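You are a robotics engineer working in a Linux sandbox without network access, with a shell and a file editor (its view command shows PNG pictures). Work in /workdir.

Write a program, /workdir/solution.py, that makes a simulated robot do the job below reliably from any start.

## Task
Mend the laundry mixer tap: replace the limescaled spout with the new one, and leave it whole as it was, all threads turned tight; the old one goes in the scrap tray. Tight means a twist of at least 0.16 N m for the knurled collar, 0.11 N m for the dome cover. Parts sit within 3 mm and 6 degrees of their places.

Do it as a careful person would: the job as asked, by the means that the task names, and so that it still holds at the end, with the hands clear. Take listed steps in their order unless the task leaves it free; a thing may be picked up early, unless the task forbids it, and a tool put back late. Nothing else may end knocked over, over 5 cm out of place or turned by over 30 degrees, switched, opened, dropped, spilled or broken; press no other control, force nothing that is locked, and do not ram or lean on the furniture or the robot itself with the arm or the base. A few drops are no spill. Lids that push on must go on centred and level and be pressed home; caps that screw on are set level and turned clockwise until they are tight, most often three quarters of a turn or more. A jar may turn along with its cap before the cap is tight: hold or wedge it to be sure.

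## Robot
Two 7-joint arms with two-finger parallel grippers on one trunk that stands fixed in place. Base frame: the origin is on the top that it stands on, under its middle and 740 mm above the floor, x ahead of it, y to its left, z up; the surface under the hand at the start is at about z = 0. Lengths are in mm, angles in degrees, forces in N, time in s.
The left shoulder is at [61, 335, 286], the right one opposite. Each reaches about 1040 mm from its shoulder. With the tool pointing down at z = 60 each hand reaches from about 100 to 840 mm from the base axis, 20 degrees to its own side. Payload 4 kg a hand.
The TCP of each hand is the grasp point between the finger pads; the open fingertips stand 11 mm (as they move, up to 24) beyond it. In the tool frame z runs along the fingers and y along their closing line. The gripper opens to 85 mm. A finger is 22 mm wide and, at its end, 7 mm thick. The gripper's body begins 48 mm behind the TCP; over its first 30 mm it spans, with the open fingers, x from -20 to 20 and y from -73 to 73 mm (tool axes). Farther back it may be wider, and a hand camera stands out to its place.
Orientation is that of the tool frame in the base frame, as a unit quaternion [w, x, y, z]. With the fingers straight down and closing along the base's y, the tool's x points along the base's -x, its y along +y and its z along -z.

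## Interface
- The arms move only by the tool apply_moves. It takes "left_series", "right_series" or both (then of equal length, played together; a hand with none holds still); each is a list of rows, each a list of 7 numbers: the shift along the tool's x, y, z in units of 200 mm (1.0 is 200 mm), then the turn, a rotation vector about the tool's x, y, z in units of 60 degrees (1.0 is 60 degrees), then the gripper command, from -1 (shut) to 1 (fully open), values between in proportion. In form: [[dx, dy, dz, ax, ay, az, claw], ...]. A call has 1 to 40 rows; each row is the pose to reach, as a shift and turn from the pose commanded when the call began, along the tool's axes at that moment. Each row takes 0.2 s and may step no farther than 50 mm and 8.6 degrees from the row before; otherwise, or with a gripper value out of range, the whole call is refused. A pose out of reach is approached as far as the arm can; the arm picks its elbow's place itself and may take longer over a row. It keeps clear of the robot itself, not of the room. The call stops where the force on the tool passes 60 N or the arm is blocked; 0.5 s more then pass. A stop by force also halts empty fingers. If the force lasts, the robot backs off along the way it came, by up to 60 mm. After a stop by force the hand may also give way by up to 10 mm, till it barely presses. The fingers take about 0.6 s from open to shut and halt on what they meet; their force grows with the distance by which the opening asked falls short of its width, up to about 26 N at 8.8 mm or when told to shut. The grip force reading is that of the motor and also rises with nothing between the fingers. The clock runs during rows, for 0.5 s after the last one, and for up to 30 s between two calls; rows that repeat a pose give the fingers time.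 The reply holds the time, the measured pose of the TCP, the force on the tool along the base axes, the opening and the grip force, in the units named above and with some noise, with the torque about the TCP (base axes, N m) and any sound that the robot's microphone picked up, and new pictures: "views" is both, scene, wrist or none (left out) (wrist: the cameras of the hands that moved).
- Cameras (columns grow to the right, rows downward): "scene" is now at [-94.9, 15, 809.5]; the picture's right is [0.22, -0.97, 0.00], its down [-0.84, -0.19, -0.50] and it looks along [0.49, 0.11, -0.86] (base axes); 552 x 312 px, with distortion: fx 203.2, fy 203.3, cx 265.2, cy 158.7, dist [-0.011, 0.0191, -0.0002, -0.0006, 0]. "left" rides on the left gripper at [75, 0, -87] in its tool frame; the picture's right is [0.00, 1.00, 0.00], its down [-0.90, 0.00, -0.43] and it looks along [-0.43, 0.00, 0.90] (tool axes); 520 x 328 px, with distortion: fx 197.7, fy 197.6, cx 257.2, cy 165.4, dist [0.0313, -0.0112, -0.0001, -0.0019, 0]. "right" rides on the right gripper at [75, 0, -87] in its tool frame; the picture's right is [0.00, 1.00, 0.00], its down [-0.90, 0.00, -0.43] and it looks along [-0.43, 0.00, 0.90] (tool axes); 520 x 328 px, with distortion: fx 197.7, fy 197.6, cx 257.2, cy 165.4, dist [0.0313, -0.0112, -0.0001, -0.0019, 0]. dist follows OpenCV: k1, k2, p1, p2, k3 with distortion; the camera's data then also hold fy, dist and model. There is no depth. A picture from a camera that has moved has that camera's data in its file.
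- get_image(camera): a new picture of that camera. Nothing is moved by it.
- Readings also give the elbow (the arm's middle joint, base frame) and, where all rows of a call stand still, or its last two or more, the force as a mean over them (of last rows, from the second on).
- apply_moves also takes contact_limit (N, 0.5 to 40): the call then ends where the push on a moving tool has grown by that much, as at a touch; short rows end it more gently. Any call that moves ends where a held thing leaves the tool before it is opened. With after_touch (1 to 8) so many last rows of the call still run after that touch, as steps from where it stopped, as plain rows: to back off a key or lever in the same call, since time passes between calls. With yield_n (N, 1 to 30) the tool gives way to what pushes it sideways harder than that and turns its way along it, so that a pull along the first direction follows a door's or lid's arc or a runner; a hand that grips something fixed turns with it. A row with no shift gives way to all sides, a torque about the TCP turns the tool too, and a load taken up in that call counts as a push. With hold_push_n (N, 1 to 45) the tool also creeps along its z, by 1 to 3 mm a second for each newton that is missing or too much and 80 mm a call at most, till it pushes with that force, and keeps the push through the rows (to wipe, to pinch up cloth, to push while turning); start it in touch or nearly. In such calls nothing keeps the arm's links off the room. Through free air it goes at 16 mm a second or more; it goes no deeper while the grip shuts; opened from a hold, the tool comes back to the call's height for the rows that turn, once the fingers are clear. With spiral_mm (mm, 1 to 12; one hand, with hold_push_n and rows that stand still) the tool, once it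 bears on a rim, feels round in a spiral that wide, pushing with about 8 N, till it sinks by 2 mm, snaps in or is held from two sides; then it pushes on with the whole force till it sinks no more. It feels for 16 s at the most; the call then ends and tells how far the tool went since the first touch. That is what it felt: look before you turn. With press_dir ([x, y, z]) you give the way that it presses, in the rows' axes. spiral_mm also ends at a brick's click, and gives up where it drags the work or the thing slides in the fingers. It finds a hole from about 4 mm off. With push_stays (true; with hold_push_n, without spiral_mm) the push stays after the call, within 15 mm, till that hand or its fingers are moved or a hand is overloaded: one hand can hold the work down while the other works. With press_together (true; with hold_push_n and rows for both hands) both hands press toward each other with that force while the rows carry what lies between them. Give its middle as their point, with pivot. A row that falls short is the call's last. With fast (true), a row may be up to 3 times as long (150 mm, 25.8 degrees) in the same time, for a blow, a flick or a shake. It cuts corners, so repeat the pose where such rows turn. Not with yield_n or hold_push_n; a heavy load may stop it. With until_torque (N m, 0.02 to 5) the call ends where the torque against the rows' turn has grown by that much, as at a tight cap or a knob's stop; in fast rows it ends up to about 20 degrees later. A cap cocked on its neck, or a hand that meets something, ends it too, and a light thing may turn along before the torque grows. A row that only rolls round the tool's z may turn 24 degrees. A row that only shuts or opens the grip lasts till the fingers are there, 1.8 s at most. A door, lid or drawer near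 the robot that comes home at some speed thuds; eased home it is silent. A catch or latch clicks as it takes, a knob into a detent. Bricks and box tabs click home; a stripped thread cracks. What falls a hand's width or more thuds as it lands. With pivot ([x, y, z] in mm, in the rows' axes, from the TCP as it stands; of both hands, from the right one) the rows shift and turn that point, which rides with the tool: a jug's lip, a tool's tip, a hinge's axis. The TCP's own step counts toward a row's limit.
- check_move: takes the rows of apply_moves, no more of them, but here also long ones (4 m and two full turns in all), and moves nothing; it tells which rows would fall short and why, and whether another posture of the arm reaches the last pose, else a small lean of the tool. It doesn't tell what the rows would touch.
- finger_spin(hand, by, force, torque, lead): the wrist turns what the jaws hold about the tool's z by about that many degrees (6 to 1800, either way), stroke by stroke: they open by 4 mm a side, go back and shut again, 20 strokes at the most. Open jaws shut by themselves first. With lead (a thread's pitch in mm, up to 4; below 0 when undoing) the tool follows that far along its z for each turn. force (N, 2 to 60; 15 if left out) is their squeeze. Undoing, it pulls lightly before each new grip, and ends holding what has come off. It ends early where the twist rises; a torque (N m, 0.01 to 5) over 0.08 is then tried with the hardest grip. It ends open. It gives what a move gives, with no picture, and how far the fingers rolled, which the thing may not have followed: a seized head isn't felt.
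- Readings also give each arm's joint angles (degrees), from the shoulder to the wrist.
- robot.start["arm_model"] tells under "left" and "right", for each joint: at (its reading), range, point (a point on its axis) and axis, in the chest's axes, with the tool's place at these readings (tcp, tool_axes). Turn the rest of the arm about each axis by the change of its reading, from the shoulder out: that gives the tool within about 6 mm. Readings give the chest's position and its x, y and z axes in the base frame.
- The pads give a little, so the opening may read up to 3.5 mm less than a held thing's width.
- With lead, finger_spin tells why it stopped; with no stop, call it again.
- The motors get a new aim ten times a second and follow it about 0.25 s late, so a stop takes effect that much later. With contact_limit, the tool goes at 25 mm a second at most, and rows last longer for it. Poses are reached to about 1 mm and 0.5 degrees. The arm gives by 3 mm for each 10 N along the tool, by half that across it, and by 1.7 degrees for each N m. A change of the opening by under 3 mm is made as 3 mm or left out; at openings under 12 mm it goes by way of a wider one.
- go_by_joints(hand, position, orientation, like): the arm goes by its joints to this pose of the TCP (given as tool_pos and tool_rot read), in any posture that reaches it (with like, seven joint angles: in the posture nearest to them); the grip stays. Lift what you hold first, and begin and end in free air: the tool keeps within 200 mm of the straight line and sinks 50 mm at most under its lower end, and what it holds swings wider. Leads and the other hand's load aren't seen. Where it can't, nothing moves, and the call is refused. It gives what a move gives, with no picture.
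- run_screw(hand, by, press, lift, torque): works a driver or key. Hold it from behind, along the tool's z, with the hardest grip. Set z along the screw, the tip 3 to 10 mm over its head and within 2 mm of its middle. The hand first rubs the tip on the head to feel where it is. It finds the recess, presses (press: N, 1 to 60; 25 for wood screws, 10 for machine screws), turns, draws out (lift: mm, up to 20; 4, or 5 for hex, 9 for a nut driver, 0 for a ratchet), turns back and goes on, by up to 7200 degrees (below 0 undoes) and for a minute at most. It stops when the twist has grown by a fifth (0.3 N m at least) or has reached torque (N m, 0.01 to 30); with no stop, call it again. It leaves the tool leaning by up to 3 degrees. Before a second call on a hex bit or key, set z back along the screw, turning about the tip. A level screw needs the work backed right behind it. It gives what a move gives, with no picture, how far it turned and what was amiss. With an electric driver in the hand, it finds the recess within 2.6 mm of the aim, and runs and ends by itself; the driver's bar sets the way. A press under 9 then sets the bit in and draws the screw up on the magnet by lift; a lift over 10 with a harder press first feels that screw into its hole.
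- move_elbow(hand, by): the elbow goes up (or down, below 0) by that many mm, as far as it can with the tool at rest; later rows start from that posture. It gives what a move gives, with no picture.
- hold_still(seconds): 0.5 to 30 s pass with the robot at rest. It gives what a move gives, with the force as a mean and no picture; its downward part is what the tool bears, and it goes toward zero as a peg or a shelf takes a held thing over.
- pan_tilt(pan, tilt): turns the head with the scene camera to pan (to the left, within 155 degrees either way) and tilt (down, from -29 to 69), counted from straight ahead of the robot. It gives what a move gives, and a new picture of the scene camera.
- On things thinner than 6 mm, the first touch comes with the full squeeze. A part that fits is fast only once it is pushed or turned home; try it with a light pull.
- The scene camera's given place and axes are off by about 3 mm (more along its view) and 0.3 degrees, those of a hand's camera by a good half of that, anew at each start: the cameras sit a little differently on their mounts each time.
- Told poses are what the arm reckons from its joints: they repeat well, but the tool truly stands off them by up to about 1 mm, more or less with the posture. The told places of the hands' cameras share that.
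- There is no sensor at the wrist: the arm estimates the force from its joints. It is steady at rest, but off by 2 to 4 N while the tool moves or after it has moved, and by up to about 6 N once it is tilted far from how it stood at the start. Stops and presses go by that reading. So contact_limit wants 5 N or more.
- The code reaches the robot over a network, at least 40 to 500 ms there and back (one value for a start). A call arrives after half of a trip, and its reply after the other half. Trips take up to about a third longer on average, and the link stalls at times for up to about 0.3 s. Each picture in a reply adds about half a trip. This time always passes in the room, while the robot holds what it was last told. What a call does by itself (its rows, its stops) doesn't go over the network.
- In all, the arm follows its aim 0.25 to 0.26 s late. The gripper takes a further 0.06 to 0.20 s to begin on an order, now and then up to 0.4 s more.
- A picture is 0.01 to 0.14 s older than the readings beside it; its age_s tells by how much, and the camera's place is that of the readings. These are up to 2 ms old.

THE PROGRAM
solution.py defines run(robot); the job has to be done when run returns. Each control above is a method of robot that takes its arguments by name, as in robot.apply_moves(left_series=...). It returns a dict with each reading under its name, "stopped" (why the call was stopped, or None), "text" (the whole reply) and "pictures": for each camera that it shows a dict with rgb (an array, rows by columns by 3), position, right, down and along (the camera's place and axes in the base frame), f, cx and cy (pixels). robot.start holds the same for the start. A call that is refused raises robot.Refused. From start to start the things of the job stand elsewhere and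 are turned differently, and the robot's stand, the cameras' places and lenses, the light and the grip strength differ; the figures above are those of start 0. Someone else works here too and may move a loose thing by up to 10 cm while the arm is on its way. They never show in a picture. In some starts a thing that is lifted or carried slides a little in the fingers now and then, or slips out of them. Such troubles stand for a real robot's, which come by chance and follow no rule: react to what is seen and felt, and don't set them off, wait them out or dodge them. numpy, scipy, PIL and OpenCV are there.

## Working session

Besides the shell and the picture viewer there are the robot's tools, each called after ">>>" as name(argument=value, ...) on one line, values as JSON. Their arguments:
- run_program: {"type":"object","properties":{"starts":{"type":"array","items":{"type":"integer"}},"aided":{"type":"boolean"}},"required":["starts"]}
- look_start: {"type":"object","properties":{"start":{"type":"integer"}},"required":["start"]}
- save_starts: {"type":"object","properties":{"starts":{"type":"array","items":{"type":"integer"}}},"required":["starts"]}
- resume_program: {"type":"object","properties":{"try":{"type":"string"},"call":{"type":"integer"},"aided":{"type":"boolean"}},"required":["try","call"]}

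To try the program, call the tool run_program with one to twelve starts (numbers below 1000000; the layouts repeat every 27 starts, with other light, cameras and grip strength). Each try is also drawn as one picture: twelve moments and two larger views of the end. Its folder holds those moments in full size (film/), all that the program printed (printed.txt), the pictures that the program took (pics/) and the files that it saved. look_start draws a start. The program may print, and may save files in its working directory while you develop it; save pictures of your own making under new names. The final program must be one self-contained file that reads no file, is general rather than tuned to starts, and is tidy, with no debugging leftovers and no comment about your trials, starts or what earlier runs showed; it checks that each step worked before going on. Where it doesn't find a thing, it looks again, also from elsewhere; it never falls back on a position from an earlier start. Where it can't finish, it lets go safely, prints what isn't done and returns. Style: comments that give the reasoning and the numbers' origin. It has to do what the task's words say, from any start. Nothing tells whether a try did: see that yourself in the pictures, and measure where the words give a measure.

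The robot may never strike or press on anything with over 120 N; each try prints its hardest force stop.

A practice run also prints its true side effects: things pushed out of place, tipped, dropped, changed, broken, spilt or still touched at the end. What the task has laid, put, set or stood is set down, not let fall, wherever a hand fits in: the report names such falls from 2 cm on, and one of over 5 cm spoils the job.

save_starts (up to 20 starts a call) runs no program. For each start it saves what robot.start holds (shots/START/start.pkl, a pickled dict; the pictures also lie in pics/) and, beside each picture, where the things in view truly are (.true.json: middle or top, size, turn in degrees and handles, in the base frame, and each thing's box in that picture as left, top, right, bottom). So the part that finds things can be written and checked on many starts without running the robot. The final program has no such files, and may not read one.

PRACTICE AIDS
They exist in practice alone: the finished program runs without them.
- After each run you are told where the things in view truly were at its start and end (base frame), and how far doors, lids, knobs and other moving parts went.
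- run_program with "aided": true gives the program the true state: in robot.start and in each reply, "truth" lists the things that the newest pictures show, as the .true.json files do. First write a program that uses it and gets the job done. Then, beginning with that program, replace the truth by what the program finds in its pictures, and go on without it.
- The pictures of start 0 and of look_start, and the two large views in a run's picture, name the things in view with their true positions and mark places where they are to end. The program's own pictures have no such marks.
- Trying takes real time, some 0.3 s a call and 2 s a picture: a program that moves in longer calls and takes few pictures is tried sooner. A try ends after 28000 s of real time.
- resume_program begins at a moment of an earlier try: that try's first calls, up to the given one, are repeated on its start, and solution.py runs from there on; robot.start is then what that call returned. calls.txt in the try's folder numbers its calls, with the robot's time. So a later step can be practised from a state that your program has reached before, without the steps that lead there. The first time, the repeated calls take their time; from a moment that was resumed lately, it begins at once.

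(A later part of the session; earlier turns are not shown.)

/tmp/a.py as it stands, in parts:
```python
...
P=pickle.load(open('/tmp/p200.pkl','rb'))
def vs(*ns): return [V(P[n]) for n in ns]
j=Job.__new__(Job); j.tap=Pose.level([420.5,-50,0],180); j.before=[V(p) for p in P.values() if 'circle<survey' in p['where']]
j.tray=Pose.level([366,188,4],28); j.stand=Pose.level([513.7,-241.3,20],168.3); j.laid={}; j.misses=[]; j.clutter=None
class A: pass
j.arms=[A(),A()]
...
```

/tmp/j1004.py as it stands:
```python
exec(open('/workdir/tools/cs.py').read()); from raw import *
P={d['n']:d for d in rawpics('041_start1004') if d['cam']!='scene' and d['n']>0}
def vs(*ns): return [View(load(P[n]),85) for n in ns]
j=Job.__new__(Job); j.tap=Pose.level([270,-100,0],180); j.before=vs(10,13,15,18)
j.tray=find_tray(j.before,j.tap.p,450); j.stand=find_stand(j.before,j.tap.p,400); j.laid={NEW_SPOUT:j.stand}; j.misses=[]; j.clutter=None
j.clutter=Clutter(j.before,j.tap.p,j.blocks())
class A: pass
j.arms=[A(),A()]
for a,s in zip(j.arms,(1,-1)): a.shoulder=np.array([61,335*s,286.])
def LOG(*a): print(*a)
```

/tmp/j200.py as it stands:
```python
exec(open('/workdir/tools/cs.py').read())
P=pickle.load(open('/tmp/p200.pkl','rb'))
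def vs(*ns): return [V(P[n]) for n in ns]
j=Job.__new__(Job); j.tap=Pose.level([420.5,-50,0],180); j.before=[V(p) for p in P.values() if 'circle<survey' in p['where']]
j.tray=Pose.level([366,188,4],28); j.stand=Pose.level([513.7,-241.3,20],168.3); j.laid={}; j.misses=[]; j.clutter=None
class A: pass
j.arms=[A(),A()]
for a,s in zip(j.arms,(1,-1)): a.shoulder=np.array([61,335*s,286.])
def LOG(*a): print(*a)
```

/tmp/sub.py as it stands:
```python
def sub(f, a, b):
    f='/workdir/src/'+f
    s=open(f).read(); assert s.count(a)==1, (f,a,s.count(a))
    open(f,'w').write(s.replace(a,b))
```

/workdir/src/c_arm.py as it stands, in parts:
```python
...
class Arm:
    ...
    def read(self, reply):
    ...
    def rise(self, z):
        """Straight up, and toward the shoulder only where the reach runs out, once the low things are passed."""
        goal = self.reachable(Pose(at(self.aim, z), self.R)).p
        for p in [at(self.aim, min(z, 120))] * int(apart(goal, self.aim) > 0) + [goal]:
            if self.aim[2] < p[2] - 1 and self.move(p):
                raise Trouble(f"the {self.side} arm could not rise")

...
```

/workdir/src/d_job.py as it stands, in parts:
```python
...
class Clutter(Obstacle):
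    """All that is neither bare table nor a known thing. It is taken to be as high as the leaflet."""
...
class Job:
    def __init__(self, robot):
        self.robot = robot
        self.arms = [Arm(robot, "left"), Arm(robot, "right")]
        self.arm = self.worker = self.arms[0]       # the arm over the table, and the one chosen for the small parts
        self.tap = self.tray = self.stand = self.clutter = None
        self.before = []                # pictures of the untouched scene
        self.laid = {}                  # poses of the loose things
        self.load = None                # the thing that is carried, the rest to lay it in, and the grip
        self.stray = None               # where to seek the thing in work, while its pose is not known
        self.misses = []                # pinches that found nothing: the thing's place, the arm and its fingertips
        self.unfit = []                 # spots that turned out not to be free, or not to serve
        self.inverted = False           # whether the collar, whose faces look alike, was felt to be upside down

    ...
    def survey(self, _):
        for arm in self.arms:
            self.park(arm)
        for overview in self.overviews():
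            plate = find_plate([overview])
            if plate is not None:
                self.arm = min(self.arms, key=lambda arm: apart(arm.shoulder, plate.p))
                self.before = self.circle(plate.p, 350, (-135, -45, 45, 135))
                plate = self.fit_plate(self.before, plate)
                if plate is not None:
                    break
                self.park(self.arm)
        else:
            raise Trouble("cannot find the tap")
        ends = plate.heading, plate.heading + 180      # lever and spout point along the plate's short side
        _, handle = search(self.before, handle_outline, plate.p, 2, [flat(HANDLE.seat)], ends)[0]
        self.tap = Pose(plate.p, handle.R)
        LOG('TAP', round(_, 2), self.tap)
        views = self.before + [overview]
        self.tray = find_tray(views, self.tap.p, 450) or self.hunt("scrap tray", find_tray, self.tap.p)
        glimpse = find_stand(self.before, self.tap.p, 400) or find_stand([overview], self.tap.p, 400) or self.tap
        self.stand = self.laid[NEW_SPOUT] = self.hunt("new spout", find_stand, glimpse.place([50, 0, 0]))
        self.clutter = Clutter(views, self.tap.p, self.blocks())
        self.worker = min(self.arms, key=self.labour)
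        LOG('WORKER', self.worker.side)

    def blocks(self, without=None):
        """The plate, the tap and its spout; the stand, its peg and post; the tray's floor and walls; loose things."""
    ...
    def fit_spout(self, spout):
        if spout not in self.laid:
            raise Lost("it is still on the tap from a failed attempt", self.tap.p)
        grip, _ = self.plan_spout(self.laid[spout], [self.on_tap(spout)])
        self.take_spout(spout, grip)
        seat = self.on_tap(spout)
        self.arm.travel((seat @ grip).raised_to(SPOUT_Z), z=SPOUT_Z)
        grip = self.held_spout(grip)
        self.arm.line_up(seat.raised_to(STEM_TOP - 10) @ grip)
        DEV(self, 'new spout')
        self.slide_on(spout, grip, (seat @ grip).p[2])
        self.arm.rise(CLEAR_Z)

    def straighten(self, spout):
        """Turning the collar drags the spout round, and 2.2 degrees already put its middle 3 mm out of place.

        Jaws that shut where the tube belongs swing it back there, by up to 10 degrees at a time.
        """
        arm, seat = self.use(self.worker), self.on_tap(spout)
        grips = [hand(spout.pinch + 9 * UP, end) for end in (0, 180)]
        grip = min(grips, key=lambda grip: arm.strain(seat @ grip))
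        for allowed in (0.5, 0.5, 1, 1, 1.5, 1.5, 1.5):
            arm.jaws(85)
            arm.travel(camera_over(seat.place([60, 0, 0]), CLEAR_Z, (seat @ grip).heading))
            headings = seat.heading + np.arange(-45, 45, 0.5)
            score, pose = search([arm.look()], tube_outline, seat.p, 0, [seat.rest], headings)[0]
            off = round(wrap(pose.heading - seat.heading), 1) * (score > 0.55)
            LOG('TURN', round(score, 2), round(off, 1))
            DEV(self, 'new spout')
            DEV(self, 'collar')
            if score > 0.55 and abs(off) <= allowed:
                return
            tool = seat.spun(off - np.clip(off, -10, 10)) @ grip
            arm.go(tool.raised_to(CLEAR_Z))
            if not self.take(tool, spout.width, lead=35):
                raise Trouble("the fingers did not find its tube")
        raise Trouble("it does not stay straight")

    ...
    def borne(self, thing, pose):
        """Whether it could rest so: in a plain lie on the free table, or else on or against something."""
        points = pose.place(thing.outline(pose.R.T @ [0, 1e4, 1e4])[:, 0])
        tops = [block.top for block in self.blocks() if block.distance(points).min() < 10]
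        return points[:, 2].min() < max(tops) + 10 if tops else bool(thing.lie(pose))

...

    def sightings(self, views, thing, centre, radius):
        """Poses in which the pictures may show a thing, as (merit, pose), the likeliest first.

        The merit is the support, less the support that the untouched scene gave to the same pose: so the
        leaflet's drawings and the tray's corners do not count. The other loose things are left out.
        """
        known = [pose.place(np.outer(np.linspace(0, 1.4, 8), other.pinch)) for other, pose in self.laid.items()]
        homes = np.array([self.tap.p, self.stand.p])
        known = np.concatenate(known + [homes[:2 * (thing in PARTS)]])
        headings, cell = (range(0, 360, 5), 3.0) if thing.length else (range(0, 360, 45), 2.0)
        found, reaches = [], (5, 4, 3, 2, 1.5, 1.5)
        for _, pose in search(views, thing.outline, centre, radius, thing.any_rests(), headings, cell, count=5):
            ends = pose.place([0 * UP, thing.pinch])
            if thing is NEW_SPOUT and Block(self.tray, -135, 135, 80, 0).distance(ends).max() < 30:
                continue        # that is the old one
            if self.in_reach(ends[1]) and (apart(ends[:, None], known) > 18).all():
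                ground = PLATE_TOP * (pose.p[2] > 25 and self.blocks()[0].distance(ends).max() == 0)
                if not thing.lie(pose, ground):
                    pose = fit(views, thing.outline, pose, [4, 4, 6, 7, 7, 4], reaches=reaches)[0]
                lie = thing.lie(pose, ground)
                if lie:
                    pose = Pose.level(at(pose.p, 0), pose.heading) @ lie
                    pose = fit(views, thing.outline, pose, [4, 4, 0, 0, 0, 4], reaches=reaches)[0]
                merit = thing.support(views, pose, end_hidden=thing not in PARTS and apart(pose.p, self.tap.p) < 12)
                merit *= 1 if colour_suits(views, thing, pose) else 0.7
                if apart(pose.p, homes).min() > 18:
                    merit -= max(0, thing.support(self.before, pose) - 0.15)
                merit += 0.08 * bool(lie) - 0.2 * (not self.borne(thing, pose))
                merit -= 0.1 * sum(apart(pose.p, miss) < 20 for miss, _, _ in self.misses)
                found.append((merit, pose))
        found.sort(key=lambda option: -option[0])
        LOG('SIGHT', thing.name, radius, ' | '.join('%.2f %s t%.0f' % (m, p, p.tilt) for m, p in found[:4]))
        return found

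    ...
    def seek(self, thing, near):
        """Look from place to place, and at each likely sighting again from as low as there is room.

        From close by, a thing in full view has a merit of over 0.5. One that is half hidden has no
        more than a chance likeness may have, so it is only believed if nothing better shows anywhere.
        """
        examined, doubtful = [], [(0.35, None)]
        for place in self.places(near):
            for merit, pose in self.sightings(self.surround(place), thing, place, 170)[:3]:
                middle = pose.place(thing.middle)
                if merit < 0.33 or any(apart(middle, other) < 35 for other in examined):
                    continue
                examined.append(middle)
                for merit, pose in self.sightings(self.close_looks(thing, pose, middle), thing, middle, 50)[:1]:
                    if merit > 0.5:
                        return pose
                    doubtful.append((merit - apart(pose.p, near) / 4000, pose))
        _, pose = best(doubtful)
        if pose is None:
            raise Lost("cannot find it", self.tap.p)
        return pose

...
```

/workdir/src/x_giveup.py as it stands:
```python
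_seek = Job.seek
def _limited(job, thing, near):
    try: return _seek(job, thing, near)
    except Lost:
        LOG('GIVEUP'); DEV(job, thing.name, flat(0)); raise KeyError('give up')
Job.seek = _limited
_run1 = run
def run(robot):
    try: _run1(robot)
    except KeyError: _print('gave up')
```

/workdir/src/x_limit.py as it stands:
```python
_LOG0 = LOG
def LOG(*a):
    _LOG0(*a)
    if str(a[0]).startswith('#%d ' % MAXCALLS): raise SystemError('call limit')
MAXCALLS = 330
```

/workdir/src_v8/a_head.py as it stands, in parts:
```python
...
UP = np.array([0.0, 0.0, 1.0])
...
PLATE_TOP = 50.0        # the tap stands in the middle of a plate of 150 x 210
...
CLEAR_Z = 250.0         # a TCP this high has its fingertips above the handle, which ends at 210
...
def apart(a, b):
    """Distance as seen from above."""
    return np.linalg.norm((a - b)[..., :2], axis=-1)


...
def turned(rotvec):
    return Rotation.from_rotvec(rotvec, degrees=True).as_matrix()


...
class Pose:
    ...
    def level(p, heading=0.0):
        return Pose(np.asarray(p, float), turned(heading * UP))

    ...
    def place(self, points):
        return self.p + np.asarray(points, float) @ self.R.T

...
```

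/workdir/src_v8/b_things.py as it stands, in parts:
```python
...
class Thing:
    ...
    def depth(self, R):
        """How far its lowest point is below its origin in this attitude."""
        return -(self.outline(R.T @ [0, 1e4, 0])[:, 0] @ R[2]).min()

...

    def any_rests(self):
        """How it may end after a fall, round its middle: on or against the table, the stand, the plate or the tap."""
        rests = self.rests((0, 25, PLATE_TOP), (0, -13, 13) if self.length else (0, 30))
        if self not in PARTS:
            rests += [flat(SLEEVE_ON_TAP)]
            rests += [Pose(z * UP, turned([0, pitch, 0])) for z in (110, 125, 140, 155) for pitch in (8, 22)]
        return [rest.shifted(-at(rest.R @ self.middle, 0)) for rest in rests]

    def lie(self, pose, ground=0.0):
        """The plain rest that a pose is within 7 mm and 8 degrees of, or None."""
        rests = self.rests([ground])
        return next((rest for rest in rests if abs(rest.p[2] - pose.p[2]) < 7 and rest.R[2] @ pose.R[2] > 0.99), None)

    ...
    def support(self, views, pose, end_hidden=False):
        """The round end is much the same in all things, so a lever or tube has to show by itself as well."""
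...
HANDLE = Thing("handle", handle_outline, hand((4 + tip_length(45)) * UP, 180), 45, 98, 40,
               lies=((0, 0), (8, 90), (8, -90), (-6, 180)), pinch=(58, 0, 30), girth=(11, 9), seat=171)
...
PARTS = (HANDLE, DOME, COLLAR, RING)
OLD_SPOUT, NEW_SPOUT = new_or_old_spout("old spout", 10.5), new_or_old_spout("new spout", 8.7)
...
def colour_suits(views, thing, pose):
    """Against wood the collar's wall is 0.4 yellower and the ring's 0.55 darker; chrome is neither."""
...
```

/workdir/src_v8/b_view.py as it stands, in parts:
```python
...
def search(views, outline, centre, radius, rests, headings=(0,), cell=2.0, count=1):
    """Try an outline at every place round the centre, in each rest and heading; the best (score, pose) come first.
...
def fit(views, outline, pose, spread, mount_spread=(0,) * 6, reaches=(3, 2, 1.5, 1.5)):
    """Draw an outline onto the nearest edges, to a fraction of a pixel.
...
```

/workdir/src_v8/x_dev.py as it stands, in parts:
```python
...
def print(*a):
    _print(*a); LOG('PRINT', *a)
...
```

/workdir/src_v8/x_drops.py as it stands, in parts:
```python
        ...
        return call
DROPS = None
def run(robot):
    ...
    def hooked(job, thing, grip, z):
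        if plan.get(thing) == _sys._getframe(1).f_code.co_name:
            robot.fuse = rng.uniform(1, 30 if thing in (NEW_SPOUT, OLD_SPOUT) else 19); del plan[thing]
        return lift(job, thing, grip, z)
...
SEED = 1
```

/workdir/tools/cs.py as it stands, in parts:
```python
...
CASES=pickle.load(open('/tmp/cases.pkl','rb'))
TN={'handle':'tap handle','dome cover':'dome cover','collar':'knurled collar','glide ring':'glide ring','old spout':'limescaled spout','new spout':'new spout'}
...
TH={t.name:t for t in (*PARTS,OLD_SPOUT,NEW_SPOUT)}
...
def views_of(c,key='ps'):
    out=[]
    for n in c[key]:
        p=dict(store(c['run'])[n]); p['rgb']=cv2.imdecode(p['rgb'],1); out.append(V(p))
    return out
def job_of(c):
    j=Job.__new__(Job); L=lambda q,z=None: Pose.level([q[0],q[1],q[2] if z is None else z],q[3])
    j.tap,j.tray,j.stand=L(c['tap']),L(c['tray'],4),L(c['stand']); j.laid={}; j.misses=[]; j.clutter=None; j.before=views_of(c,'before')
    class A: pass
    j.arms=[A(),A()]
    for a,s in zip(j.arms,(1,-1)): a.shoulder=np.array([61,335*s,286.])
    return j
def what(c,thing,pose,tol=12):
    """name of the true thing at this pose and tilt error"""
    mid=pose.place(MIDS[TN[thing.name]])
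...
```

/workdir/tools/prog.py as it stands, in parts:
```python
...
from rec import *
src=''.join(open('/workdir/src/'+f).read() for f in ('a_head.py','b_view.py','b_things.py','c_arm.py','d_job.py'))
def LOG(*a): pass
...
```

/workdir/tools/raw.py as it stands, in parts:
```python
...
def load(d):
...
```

```bash
cd /workdir && python - <<'E'
exec(open('/tmp/sub.py').read())
sub('b_things.py','''    def any_rests(self):
        """How it may end after a fall, round its middle: on or against the table, the stand, the plate or the tap."""
        rests = self.rests((0, 25, PLATE_TOP), (0, -13, 13) if self.length else (0, 30))
''','''    def any_rests(self, levels):
        """How it may end after a fall, round its middle: on or against the table, the stand, the plate or the tap."""
        rests = self.rests(np.linspace(0, PLATE_TOP, levels), (0, -13, 13) if self.length else (0, 30))
''')
sub('d_job.py','''        self.before = []                # pictures of the untouched scene
''','''        self.before = self.homes = None     # pictures of the untouched scene, and where they show the two spouts
''')
sub('d_job.py','''        self.clutter = Clutter(views, self.tap.p, self.blocks())
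''','''        self.homes = np.array([self.tap.p, self.stand.p])
        self.clutter = Clutter(views, self.tap.p, self.blocks())
''')
sub('d_job.py','''    def sightings(self, views, thing, centre, radius):''','''    def sightings(self, views, thing, centre, close):''')
sub('d_job.py','''        homes = np.array([self.tap.p, self.stand.p])
        known = np.concatenate(known + [homes[:2 * (thing in PARTS)]])
        headings, cell = (range(0, 360, 5), 3.0) if thing.length else (range(0, 360, 45), 2.0)
        found, reaches = [], (5, 4, 3, 2, 1.5, 1.5)
        for _, pose in search(views, thing.outline, centre, radius, thing.any_rests(), headings, cell, count=5):
''','''        known = np.concatenate(known + [np.array([self.tap.p, self.stand.p])[:2 * (thing in PARTS)]])
        headings, cell = (range(0, 360, 5), 3.0) if thing.length else (range(0, 360, 45), 2.0)
        radius, levels, count = (50, 5, 2) if close else (170, 3, 3)      # from close by, 12 mm in height are 7 pixels
        found, reaches = [], (5, 4, 3, 2, 1.5, 1.5)
        for _, pose in search(views, thing.outline, centre, radius, thing.any_rests(levels), headings, cell, count):
''')
sub('d_job.py','if apart(pose.p, homes).min() > 18:','if apart(pose.p, self.homes).min() > 18:')
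sub('d_job.py','thing, place, 170)[:3]','thing, place, close=False)[:3]')
sub('d_job.py','thing, middle, 50)[:1]','thing, middle, close=True)[:1]')
sub('d_job.py','''        self.arm.rise(CLEAR_Z)

    def straighten(self, spout):
        """Turning the collar drags the spout round, and 2.2 degrees already put its middle 3 mm out of place.

        Jaws that shut where the tube belongs swing it back there, by up to 10 degrees at a time.
        """
''','''        self.straighten(spout, feel=True)       # had it only tipped in the fingers, its tube would not be there

    def straighten(self, spout, feel=False):
        """Turning the collar drags the spout round, and 2.2 degrees already put its middle 3 mm out of place.

        Jaws that shut where the tube belongs swing it back there, by up to 10 degrees at a time.
        """
''')
sub('d_job.py','''        for allowed in (0.5, 0.5, 1, 1, 1.5, 1.5, 1.5):
''','''        for allowed in (-1, 3, 3, 3) if feel else (0.5, 0.5, 1, 1, 1.5, 1.5, 1.5):
''')
E
sed -i 's/j.clutter=None; j.before/j.clutter=None; j.homes=np.array([j.tap.p,j.stand.p]); j.before/' tools/cs.py
sed -i 's/^class A: pass/j.homes=np.array([j.tap.p,j.stand.p])\nclass A: pass/' /tmp/j200.py /tmp/j1004.py
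cp /tmp/j200.py /tmp/a.py; cat >> /tmp/a.py <<'E'
import time
th=NEW_SPOUT
cl=[n for n,p in P.items() if 'close_looks' in p['where']]
for ns in ((232,236,240,244),(1777,1781,1785,1790),[n for n in cl if 2130<n<2160][:4]):
    V_=vs(*ns); t=[t for t in P[ns[0]]['truth'] if t['name']=='new spout'][0]
    R=turned((t['yaw']-90)*UP)@turned([0,t['tilt'],0]); T=Pose(np.array(t['centre'])-R@[78,0,39],R)
    print(ns,'true',T,t['tilt']); t0=time.time()
    f=j.sightings(V_,th,T.place(th.middle)*[1,1,0]+[10,10,0],True); print(time.time()-t0)
E
python /tmp/a.py; cp /tmp/j1004.py /tmp/a.py; cat >> /tmp/a.py <<'E'
import time
for ns,c,r in (((78,81,83),(592,-223,0),0),((221,223,226),(650,-250,0),0),((197,200,202),(650,0,0),0),((231,233,236,239),(620,-180,0),1)):
    t0=time.time(); j.sightings(vs(*ns),HANDLE,np.array(c,float),r); print(time.time()-t0)
E
python /tmp/a.py
```

```text
(232, 236, 240, 244) true (518.6 -237.1 46.1 h171.0) 10
SIGHT new spout 50 0.49 (511.7 -232.0 92.1 h-178.5) t174 | 0.45 (514.8 -243.9 20.0 h161.1) t0 | 0.43 (524.0 -244.8 29.3 h169.4) t8 | 0.41 (519.5 -249.4 20.0 h164.2) t0
14.103979110717773
(1777, 1781, 1785, 1790) true (511.2 -242.9 20.0 h172.0) 0
SIGHT new spout 50 0.66 (512.0 -242.1 20.0 h170.8) t0 | 0.65 (512.0 -242.0 20.0 h170.9) t0 | 0.65 (511.9 -242.0 20.0 h170.8) t0 | 0.64 (512.1 -241.9 20.0 h171.0) t0
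13.529651641845703
[2132, 2136, 2140, 2144] true (513.4 -241.1 25.1 h-178.0) 12
SIGHT new spout 50 0.62 (512.9 -241.0 21.6 h-178.6) t10 | 0.61 (514.1 -238.9 21.1 h-179.4) t11 | 0.47 (503.8 -241.6 20.0 h174.6) t0 | 0.47 (508.8 -233.9 54.8 h173.0) t172
14.092604398727417
SIGHT handle 170 0.65 (596.0 -149.9 29.5 h-56.6) t174 | 0.64 (596.0 -149.9 29.5 h-56.6) t174 | 0.56 (595.4 -150.2 0.0 h-51.8) t0 | 0.56 (596.1 -149.0 32.8 h-53.1) t161
9.704770565032959
SIGHT handle 170 0.61 (597.2 -150.2 29.5 h-56.3) t174 | 0.61 (597.2 -150.2 29.5 h-56.3) t174 | 0.60 (597.1 -150.1 29.5 h-56.2) t174 | 0.59 (597.0 -150.0 29.5 h-56.2) t174
9.717130899429321
SIGHT handle 170 0.61 (594.8 -140.1 10.0 h-54.8) t17 | 0.52 (603.6 -145.9 16.2 h-51.6) t14 | 0.50 (596.9 -139.5 51.5 h-58.3) t179 | 0.46 (743.5 130.7 70.7 h28.3) t92
7.1337573528289795
SIGHT handle 50 0.62 (597.1 -148.5 29.5 h-57.0) t174 | 0.62 (597.2 -148.5 29.5 h-57.0) t174 | 0.62 (597.1 -148.7 29.5 h-56.9) t174 | 0.61 (597.1 -148.5 29.5 h-57.0) t174
10.577472925186157
```

```bash
cd /workdir && cp /tmp/j200.py /tmp/a.py; cat >> /tmp/a.py <<'E'
th=NEW_SPOUT; ns=(232,236,240,244)
V_=vs(*ns); T=Pose(np.array([517.8,-239.5,41]),turned(170.3*UP)@turned([0,9,0]))
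C=search(V_,th.outline,T.place(th.middle)*[1,1,0]+[10,10,0],50,th.any_rests(5),range(0,360,5),3.0,2)
for i,(s,p) in enumerate(C):
    if i<4 or (np.linalg.norm(p.p-T.p)<16 and p.tilt<45):
        F=fit(V_,th.outline,p,[4,4,6,7,7,4],reaches=(5,4,3,2,1.5,1.5))[0]
        print(i,round(s,2),p,round(p.tilt),'->',F,round(F.tilt),round(th.support(V_,F),2),j.borne(th,F),colour_suits(V_,th,F),th.lie(F))
for m,p in j.sightings(V_,th,T.place(th.middle)*[1,1,0]+[10,10,0],True):
    if np.linalg.norm(p.p-T.p)<10: print(m,p,p.tilt)
print([ (np.round(v.position),np.round(v.mount,1)) for v in V_])
E
python /tmp/a.py
```

```text
0 0.69 (523.9 -234.8 42.4 h175.0) 12 -> (523.2 -236.6 42.6 h173.5) 13 0.58 False True None
1 0.65 (513.1 -234.9 37.9 h170.0) 1 -> (511.4 -234.4 38.3 h170.8) 1 0.38 False True None
2 0.64 (510.5 -233.4 92.3 h180.0) 172 -> (511.4 -232.9 92.3 h179.4) 175 0.45 True True None
3 0.62 (510.7 -230.9 92.3 h165.0) 172 -> (511.1 -233.1 91.8 h162.6) 170 0.35 True True None
5 0.62 (522.1 -235.4 42.4 h160.0) 12 -> (521.0 -240.7 41.9 h161.4) 13 0.37 False True None
16 0.51 (513.0 -233.3 37.9 h155.0) 1 -> (510.6 -240.7 40.2 h156.1) 7 0.23 False True None
34 0.46 (525.1 -241.4 29.9 h160.0) 12 -> (522.5 -242.9 39.8 h159.9) 14 0.38 False True None
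SIGHT new spout 50 0.45 (511.4 -232.9 92.3 h179.4) t175 | 0.44 (519.9 -249.9 20.0 h163.9) t0 | 0.43 (516.2 -245.2 20.0 h160.8) t0 | 0.42 (519.3 -249.2 20.0 h164.3) t0
0.3769917368888855 (523.2 -236.6 42.6 h173.5) 12.918287083618669
0.18332000374794005 (511.4 -234.4 38.3 h170.8) 1.074885800542142
0.18095021247863768 (522.5 -242.9 39.8 h159.9) 14.446183962860284
0.1714020252227783 (521.0 -240.7 41.9 h161.4) 12.5499106358207
0.02598329186439513 (510.6 -240.7 40.2 h156.1) 7.437792972954299
[(array([ 364., -346.,  236.]), array([0., 0., 0., 0., 0., 0.])), (array([ 495., -348.,  236.]), array([0., 0., 0., 0., 0., 0.])), (array([ 498., -121.,  236.]), array([0., 0., 0., 0., 0., 0.])), (array([354., -96., 287.]), array([0., 0., 0., 0., 0., 0.]))]
```

```bash
cd /workdir && python - <<'E'
exec(open('/tmp/sub.py').read())
sub('d_job.py','return points[:, 2].min() < max(tops) + 10 if tops','return pose.p[2] - thing.depth(pose.R) < max(tops) + 10 if tops')
E
cat > /tmp/ev.py <<'E'
exec(open('/workdir/tools/cs.py').read())
import multiprocessing as mp, sys
cv2.setNumThreads(1)
def one(i):
    c=CASES[i]; th=TH[c['name']]; j=job_of(c); V_=views_of(c)
    p=Pose.level(c['pose'][:3],c['pose'][3])
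    f=j.sightings(V_,th,p.place(th.middle)*[1,1,0],True)
    return i,[(m,what(c,th,q),q.p,q.tilt) for m,q in f]
if __name__=='__main__':
    with mp.Pool(2) as pool: R=pool.map(one,[i for i,c in enumerate(CASES) if i%4==0 and c["radius"]==50],2)
    pickle.dump(R,open('/tmp/ev2.pkl','wb'))
E
(time OMP_NUM_THREADS=1 OPENBLAS_NUM_THREADS=1 python /tmp/ev.py) 2>&1 | tail -3
cat > /tmp/b.py <<'E'
exec(open('/workdir/tools/cs.py').read())
R0=dict(pickle.load(open('/tmp/ev.pkl','rb'))); R=pickle.load(open('/tmp/ev2.pkl','rb'))
def kind(c,o):
    m,(n,d,dt),p,t=o
    return 'right' if n==TN[c['name']] and d<12 and abs(dt)<25 else 'pose' if n==TN[c['name']] and d<30 else 'other:'+n if d<30 else 'false'
import collections
rows=[]
for i,f in R:
    c=CASES[i]
    if not f or not R0[i]: continue
    a=max(R0[i],key=lambda o:o[0]); b=max(f,key=lambda o:o[0])
    rows.append((kind(c,a),a[0],kind(c,b),b[0]))
    if (kind(c,a)!=kind(c,b) or abs(a[0]-b[0])>.06) and max(a[0],b[0])>.42: print(i,c['run'],c['name'],kind(c,a),round(a[0],2),'->',kind(c,b),round(b[0],2),np.round(b[1][1:],0),np.round(b[2]),round(b[3]))
for k in (0,2):
    print(collections.Counter((r[k].split(':')[0],'>.5' if r[k+1]>.5 else '>.35' if r[k+1]>.35 else 'low') for r in rows))
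E
python /tmp/b.py
```

```text
real	4m11.285s
user	8m11.870s
sys	0m1.005s
236 032_start14 glide ring other:knurled collar 0.39 -> other:knurled collar 0.61 [2. 0.] [460. 191.   0.] 0
516 033_start14 glide ring right 0.44 -> other:dome cover 0.39 [7. 0.] [526. 121.   0.] 0
Counter({('right', '>.5'): 30, ('false', 'low'): 14, ('false', '>.35'): 10, ('other', '>.5'): 3, ('right', '>.35'): 3, ('false', '>.5'): 2, ('pose', '>.35'): 2, ('other', '>.35'): 1, ('pose', '>.5'): 1})
Counter({('right', '>.5'): 30, ('false', 'low'): 12, ('false', '>.35'): 11, ('other', '>.5'): 4, ('false', '>.5'): 2, ('right', '>.35'): 2, ('pose', '>.5'): 2, ('pose', '>.35'): 2, ('other', '>.35'): 1})
```

```bash
cd /workdir && python - <<'E'
exec(open('/tmp/sub.py').read())
sub('d_job.py','''        radius, levels, count = (50, 5, 2) if close else (170, 3, 3)      # from close by, 12 mm in height are 7 pixels
        found, reaches = [], (5, 4, 3, 2, 1.5, 1.5)
        for _, pose in search(views, thing.outline, centre, radius, thing.any_rests(levels), headings, cell, count):
''','''        radius, rests = (50, thing.any_rests(5)) if close else (170, thing.any_rests(3))    # heights show more close by
        found, reaches = [], (5, 4, 3, 2, 1.5, 1.5)
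        for _, pose in search(views, thing.outline, centre, radius, rests, headings, cell, min(5, 150 // len(rests))):
''')
sub('d_job.py','''        self.straighten(spout, feel=True) ''','''        self.arm.rise(CLEAR_Z)
        self.straighten(spout, feel=True) ''')
E
cat > src/x_short.py <<'E'
_steps = Job.steps
Job.steps = lambda job: _steps(job)[:7]
DROPS = ['new spout']; SEED = 2
E
sed -i 's/robot.fuse = rng.uniform(1, 30 if thing in (NEW_SPOUT, OLD_SPOUT) else 19)/robot.fuse = rng.uniform(*FUSE[thing in PARTS])/; s/^DROPS = None/DROPS = None; FUSE = [(1, 30), (1, 19)]/' src/x_drops.py
echo "FUSE = [(2, 14), (1, 19)]; MAXCALLS = 800" >> src/x_short.py
./mk src/x_limit.py src/x_drops.py src/x_giveup.py src/x_short.py
```

```text
(no output)
```

>>> run_program(starts=[202,203,204,205,206,207,208,209], aided=true)

```text
start 202: the program ran to its end; ended at 708 s after 307 calls; force stops 0; side effects: none; picture: runs/046_start202/film.png
truly, at the start (base frame, mm): new spout middle [273.0, -266.0, 59.0], turned -61.0 degrees; glide ring middle [369.0, 0.0, 134.0], turned -90.0 degrees; knurled collar middle [370.0, 0.0, 145.0], turned -90.0 degrees; dome cover middle [370.0, 0.0, 160.0], turned -90.0 degrees; tap handle middle [332.0, 0.0, 190.0], turned -90.0 degrees; limescaled spout middle [291.0, 0.0, 117.0], turned -90.0 degrees; mixer scrap top [318.0, 281.0, 4.0], turned -97.0 degrees; spout stand middle [282.0, -261.0, 24.0], turned -61.0 degrees; leaflet middle [647.0, -128.0, 133.0], turned -98.0 degrees; scrap tray middle [318.0, 281.0, 14.0], turned -97.0 degrees
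truly, at the end (base frame, mm): new spout middle [291.0, 0.0, 117.0], turned -90.0 degrees; glide ring middle [539.0, 399.0, 4.0], turned -41.0 degrees; knurled collar middle [621.0, 339.0, 6.0], turned 15.0 degrees; dome cover middle [641.0, 239.0, 9.0], turned 16.0 degrees; tap handle middle [520.0, 249.0, 20.0], turned -180.0 degrees; limescaled spout middle [320.0, 281.0, 31.0], turned -96.0 degrees; mixer scrap top [318.0, 281.0, 4.0], turned -97.0 degrees; scrap tray middle [318.0, 281.0, 14.0], turned -97.0 degrees; spout stand middle [282.0, -261.0, 24.0], turned -61.0 degrees
new spout: it slipped out of the fingers
The tap is mended.

start 203: the program crashed; ended at 2017 s after 800 calls; force stops 0; side effects: none; picture: runs/046_start203/film.png
truly, at the start (base frame, mm): new spout middle [320.0, -278.0, 59.0], turned -59.0 degrees; glide ring middle [369.0, 0.0, 134.0], turned -90.0 degrees; knurled collar middle [370.0, 0.0, 145.0], turned -90.0 degrees; dome cover middle [370.0, 0.0, 160.0], turned -90.0 degrees; tap handle middle [332.0, 0.0, 190.0], turned -90.0 degrees; limescaled spout middle [291.0, 0.0, 117.0], turned -90.0 degrees; mixer scrap top [296.0, 319.0, 4.0], turned -72.0 degrees; leaflet middle [641.0, -210.0, 133.0], turned -81.0 degrees; spout stand middle [329.0, -273.0, 24.0], turned -59.0 degrees; scrap tray middle [296.0, 319.0, 14.0], turned -72.0 degrees
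truly, at the end (base frame, mm): new spout middle [270.0, -253.0, 54.0], turned 165.0 degrees; glide ring middle [350.0, 180.0, 4.0], turned -72.0 degrees; knurled collar middle [621.0, 190.0, 6.0], turned 17.0 degrees; dome cover middle [541.0, 260.0, 9.0], turned 136.0 degrees; tap handle middle [487.0, 160.0, 20.0], turned -120.0 degrees; limescaled spout middle [299.0, 320.0, 31.0], turned 108.0 degrees; mixer scrap top [296.0, 319.0, 4.0], turned -72.0 degrees; spout stand middle [331.0, -267.0, 24.0], turned -56.0 degrees; leaflet middle [641.0, -210.0, 133.0], turned -81.0 degrees; scrap tray middle [296.0, 319.0, 14.0], turned -72.0 degrees
new spout: it slipped out of the fingers
new spout: the fingers did not find it
Traceback (most recent call last):
  File "solution.py", line 1769, in run
    try: _run1(robot)
         ~~~~~^^^^^^^
  File "solution.py", line 1756, in run
    try: _run(robot)
         ~~~~^^^^^^^
  File "solution.py", line 1643, in run
    while steps and job.insist(*steps[0][1:]):
                    ~~~~~~~~~~^^^^^^^^^^^^^^^
  File "solution.py", line 946, in insist
    self.recover(thing)
    ~~~~~~~~~~~~^^^^^^^
  File "solution.py", line 1614, in recover
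    pose = self.seek(thing, self.stray)
  File "solution.py", line 1763, in _limited
    try: return _seek(job, thing, near)
                ~~~~~^^^^^^^^^^^^^^^^^^
  File "solution.py", line 1536, in seek
    for merit, pose in self.sightings(self.close_looks(thing, pose, middle), thing, middle, close=True)[:1]:
                                      ~~~~~~~~~~~~~~~~^^^^^^^^^^^^^^^^^^^^^
  File "solution.py", line 1520, in close_looks
    views.append(arm.look())
                 ~~~~~~~~^^
  File "solution.py", line 848, in look
    return View(self.robot.get_image(camera=self.side)["pictures"][self.side], self.opening, self.mount)
                ~~~~~~~~~~~~~~~~~~~~^^^^^^^^^^^^^^^^^^
  File "solution.py", line 1672, in call
    LOG('#%d pic %s %s' % (s.n, kw['camera'], where)); return rep
    ~~~^^^^^^^^^^^^^^^^^^^^^^^^^^^^^^^^^^^^^^^^^^^^^^
  File "solution.py", line 1716, in LOG
    if str(a[0]).startswith('#%d ' % MAXCALLS): raise SystemError('call limit')
                                                ^^^^^^^^^^^^^^^^^^^^^^^^^^^^^^^
SystemError: call limit

start 204: the program ran to its end; ended at 1872 s after 731 calls; force stops 0; side effects: none; picture: runs/046_start204/film.png
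truly, at the start (base frame, mm): new spout middle [222.0, -115.0, 59.0], turned -89.0 degrees; glide ring middle [269.0, 50.0, 134.0], turned -90.0 degrees; knurled collar middle [270.0, 50.0, 145.0], turned -90.0 degrees; dome cover middle [270.0, 50.0, 160.0], turned -90.0 degrees; tap handle middle [232.0, 50.0, 190.0], turned -90.0 degrees; limescaled spout middle [191.0, 50.0, 117.0], turned -90.0 degrees; mixer scrap top [306.0, 315.0, 4.0], turned -117.0 degrees; scrap tray middle [306.0, 315.0, 14.0], turned -117.0 degrees; leaflet middle [485.0, -173.0, 133.0], turned -87.0 degrees
truly, at the end (base frame, mm): new spout middle [191.0, 50.0, 117.0], turned -90.0 degrees; glide ring middle [541.0, 380.0, 4.0], turned -35.0 degrees; knurled collar middle [580.0, 200.0, 6.0], turned 16.0 degrees; dome cover middle [520.0, 280.0, 9.0], turned -95.0 degrees; tap handle middle [451.0, 147.0, 20.0], turned -31.0 degrees; limescaled spout middle [306.0, 322.0, 31.0], turned 63.0 degrees; mixer scrap top [306.0, 315.0, 4.0], turned -117.0 degrees; scrap tray middle [306.0, 315.0, 14.0], turned -117.0 degrees
new spout: it slipped out of the fingers
new spout: the fingers did not find it
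new spout: it slipped out of the fingers
The tap is mended.

start 205: the program ran to its end; ended at 1023 s after 413 calls; force stops 0; side effects: none; picture: runs/046_start205/film.png
truly, at the start (base frame, mm): new spout middle [298.0, -248.0, 59.0], turned -110.0 degrees; glide ring middle [419.0, -50.0, 134.0], turned -90.0 degrees; knurled collar middle [420.0, -50.0, 145.0], turned -90.0 degrees; dome cover middle [420.0, -50.0, 160.0], turned -90.0 degrees; tap handle middle [382.0, -50.0, 190.0], turned -90.0 degrees; limescaled spout middle [341.0, -50.0, 117.0], turned -90.0 degrees; mixer scrap top [328.0, 240.0, 4.0], turned -96.0 degrees; scrap tray middle [328.0, 240.0, 14.0], turned -96.0 degrees; spout stand middle [308.0, -252.0, 24.0], turned -110.0 degrees
truly, at the end (base frame, mm): new spout middle [342.0, -50.0, 117.0], turned -90.0 degrees; glide ring middle [649.0, 180.0, 4.0], turned -43.0 degrees; knurled collar middle [271.0, 90.0, 6.0], turned -45.0 degrees; dome cover middle [561.0, 221.0, 9.0], turned -105.0 degrees; tap handle middle [547.0, 99.0, 20.0], turned -120.0 degrees; limescaled spout middle [330.0, 244.0, 31.0], turned -96.0 degrees; mixer scrap top [328.0, 240.0, 4.0], turned -96.0 degrees; spout stand middle [310.0, -253.0, 24.0], turned -111.0 degrees
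dome cover: it slipped out of the fingers
new spout: it slipped out of the fingers
The tap is mended.

start 206: the program crashed; ended at 2050 s after 800 calls; force stops 0; side effects: mixer spout is still touched; picture: runs/046_start206/film.png
truly, at the start (base frame, mm): new spout middle [227.0, -397.0, 59.0], turned -80.0 degrees; glide ring middle [369.0, -150.0, 134.0], turned -90.0 degrees; knurled collar middle [370.0, -150.0, 145.0], turned -90.0 degrees; dome cover middle [370.0, -150.0, 160.0], turned -90.0 degrees; tap handle middle [332.0, -150.0, 190.0], turned -90.0 degrees; limescaled spout middle [291.0, -150.0, 117.0], turned -90.0 degrees; mixer scrap top [216.0, 121.0, 4.0], turned -103.0 degrees; leaflet middle [559.0, -488.0, 133.0], turned -84.0 degrees; spout stand middle [237.0, -395.0, 24.0], turned -80.0 degrees
truly, at the end (base frame, mm): new spout middle [291.0, -151.0, 118.0], turned -89.0 degrees; glide ring middle [611.0, -40.0, 4.0], turned -90.0 degrees; knurled collar middle [421.0, 50.0, 6.0], turned -113.0 degrees; dome cover middle [522.0, -9.0, 9.0], turned -31.0 degrees; tap handle middle [540.0, -168.0, 20.0], turned 0.0 degrees; limescaled spout middle [222.0, 119.0, 31.0], turned -105.0 degrees; mixer scrap top [216.0, 121.0, 4.0], turned -103.0 degrees; spout stand middle [240.0, -396.0, 24.0], turned -80.0 degrees; scrap tray middle [216.0, 121.0, 14.0], turned -103.0 degrees; leaflet middle [559.0, -488.0, 133.0], turned -84.0 degrees
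: the left arm did not arrive: out of reach
Traceback (most recent call last):
  File "solution.py", line 1769, in run
    try: _run1(robot)
         ~~~~~^^^^^^^
  File "solution.py", line 1756, in run
    try: _run(robot)
         ~~~~^^^^^^^
  File "solution.py", line 1643, in run
    while steps and job.insist(*steps[0][1:]):
                    ~~~~~~~~~~^^^^^^^^^^^^^^^
  File "solution.py", line 947, in insist
    step(thing)
    ~~~~^^^^^^^
  File "solution.py", line 1428, in fit_spout
    self.slide_on(spout, grip, (seat @ grip).p[2])
    ~~~~~~~~~~~~~^^^^^^^^^^^^^^^^^^^^^^^^^^^^^^^^^
  File "solution.py", line 1206, in slide_on
    gaps.append(arm.lower(z - 8, step=3) - z)
                ~~~~~~~~~^^^^^^^^^^^^^^^
  File "solution.py", line 835, in lower
    self.move(at(self.aim, z), step=step, contact_limit=7)
    ~~~~~~~~~^^^^^^^^^^^^^^^^^^^^^^^^^^^^^^^^^^^^^^^^^^^^^
  File "solution.py", line 768, in move
    stop = self._play(stations[k:k + per_call], **options)
  File "solution.py", line 742, in _play
    reply = self.robot.apply_moves(**self._rows(stations), **options)
  File "solution.py", line 1728, in call
    if s.fuse is None or not np.any(np.array(rows)[:, :6]): return f(**kw)
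                                                                   ~^^^^^^
  File "solution.py", line 1679, in call
    LOG('#%d t%.0f %s %s p %s h %.1f tl %s F %s Mz %.2f w %.1f g %.0f J %s' % (s.n, rep['t'], side[0], where, f1(rep[side + '_tool_pos']), heading_of(R[:, 0]), f1(np.degrees(R[:2, 2])), f1(rep[side + '_ft_force']), rep[side + '_moment'][2], rep[side + '_opening'], rep[side + '_gripper_force'], ' '.join('%.0f' % j for j in rep[side + '_joint angles'])), *extra)
    ~~~^^^^^^^^^^^^^^^^^^^^^^^^^^^^^^^^^^^^^^^^^^^^^^^^^^^^^^^^^^^^^^^^^^^^^^^^^^^^^^^^^^^^^^^^^^^^^^^^^^^^^^^^^^^^^^^^^^^^^^^^^^^^^^^^^^^^^^^^^^^^^^^^^^^^^^^^^^^^^^^^^^^^^^^^^^^^^^^^^^^^^^^^^^^^^^^^^^^^^^^^^^^^^^^^^^^^^^^^^^^^^^^^^^^^^^^^^^^^^^^^^^^^^^^^^^^^^^^^^^^^^^^^^^^^^^^^^^^^^^^^^^^^^^^^^^^^^^^^^^^^^^^^^^^^^^^^^^^^^^^^^^^^^^^^^^^^^^^^^^^^^^^^^^^^^^^^^^^
  File "solution.py", line 1716, in LOG
    if str(a[0]).startswith('#%d ' % MAXCALLS): raise SystemError('call limit')
                                                ^^^^^^^^^^^^^^^^^^^^^^^^^^^^^^^
SystemError: call limit

start 207: the program ran to its end; ended at 726 s after 351 calls; force stops 0; side effects: none; picture: runs/046_start207/film.png
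truly, at the start (base frame, mm): new spout middle [224.0, -171.0, 59.0], turned -86.0 degrees; glide ring middle [319.0, 50.0, 134.0], turned -90.0 degrees; knurled collar middle [320.0, 50.0, 145.0], turned -90.0 degrees; dome cover middle [320.0, 50.0, 160.0], turned -90.0 degrees; tap handle middle [282.0, 50.0, 190.0], turned -90.0 degrees; limescaled spout middle [241.0, 50.0, 117.0], turned -90.0 degrees; mixer scrap top [307.0, 365.0, 4.0], turned -114.0 degrees; leaflet middle [520.0, -219.0, 133.0], turned -107.0 degrees; spout stand middle [234.0, -170.0, 24.0], turned -86.0 degrees
truly, at the end (base frame, mm): new spout middle [242.0, 50.0, 117.0], turned -90.0 degrees; glide ring middle [530.0, 320.0, 4.0], turned -42.0 degrees; knurled collar middle [570.0, 230.0, 6.0], turned 15.0 degrees; dome cover middle [610.0, 131.0, 9.0], turned -14.0 degrees; tap handle middle [471.0, 174.0, 20.0], turned -150.0 degrees; limescaled spout middle [309.0, 362.0, 31.0], turned 66.0 degrees; mixer scrap top [307.0, 365.0, 4.0], turned -114.0 degrees; scrap tray middle [307.0, 365.0, 14.0], turned -114.0 degrees
new spout: it slipped out of the fingers
The tap is mended.

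start 208: the program ran to its end; ended at 608 s after 297 calls; force stops 0; side effects: none; picture: runs/046_start208/film.png
truly, at the start (base frame, mm): new spout middle [344.0, -291.0, 59.0], turned -89.0 degrees; glide ring middle [369.0, -100.0, 134.0], turned -90.0 degrees; knurled collar middle [370.0, -100.0, 145.0], turned -90.0 degrees; dome cover middle [370.0, -100.0, 160.0], turned -90.0 degrees; tap handle middle [332.0, -100.0, 190.0], turned -90.0 degrees; limescaled spout middle [291.0, -100.0, 117.0], turned -90.0 degrees; mixer scrap top [264.0, 123.0, 4.0], turned -77.0 degrees; scrap tray middle [264.0, 123.0, 14.0], turned -77.0 degrees
truly, at the end (base frame, mm): new spout middle [291.0, -100.0, 117.0], turned -90.0 degrees; glide ring middle [549.0, 219.0, 4.0], turned -34.0 degrees; knurled collar middle [449.0, 219.0, 6.0], turned -14.0 degrees; dome cover middle [599.0, 130.0, 9.0], turned -4.0 degrees; tap handle middle [501.0, 72.0, 20.0], turned -150.0 degrees; limescaled spout middle [264.0, 128.0, 31.0], turned -78.0 degrees; mixer scrap top [264.0, 123.0, 4.0], turned -77.0 degrees; spout stand middle [359.0, -292.0, 24.0], turned -90.0 degrees
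new spout: it slipped out of the fingers
The tap is mended.

start 209: the program ran to its end; ended at 601 s after 292 calls; force stops 0; side effects: none; picture: runs/046_start209/film.png
truly, at the start (base frame, mm): new spout middle [336.0, -310.0, 59.0], turned -71.0 degrees; glide ring middle [319.0, -50.0, 134.0], turned -90.0 degrees; knurled collar middle [320.0, -50.0, 145.0], turned -90.0 degrees; dome cover middle [320.0, -50.0, 160.0], turned -90.0 degrees; tap handle middle [282.0, -50.0, 190.0], turned -90.0 degrees; limescaled spout middle [241.0, -50.0, 117.0], turned -90.0 degrees; mixer scrap top [339.0, 237.0, 4.0], turned -72.0 degrees; scrap tray middle [339.0, 237.0, 14.0], turned -72.0 degrees
truly, at the end (base frame, mm): new spout middle [242.0, -50.0, 117.0], turned -90.0 degrees; glide ring middle [559.0, 290.0, 4.0], turned -49.0 degrees; knurled collar middle [569.0, 190.0, 6.0], turned -15.0 degrees; dome cover middle [569.0, 91.0, 9.0], turned -127.0 degrees; tap handle middle [471.0, 36.0, 20.0], turned -150.0 degrees; limescaled spout middle [342.0, 239.0, 31.0], turned -72.0 degrees; mixer scrap top [339.0, 237.0, 4.0], turned -72.0 degrees; spout stand middle [347.0, -306.0, 24.0], turned -71.0 degrees
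new spout: it slipped out of the fingers
The tap is mended.
```

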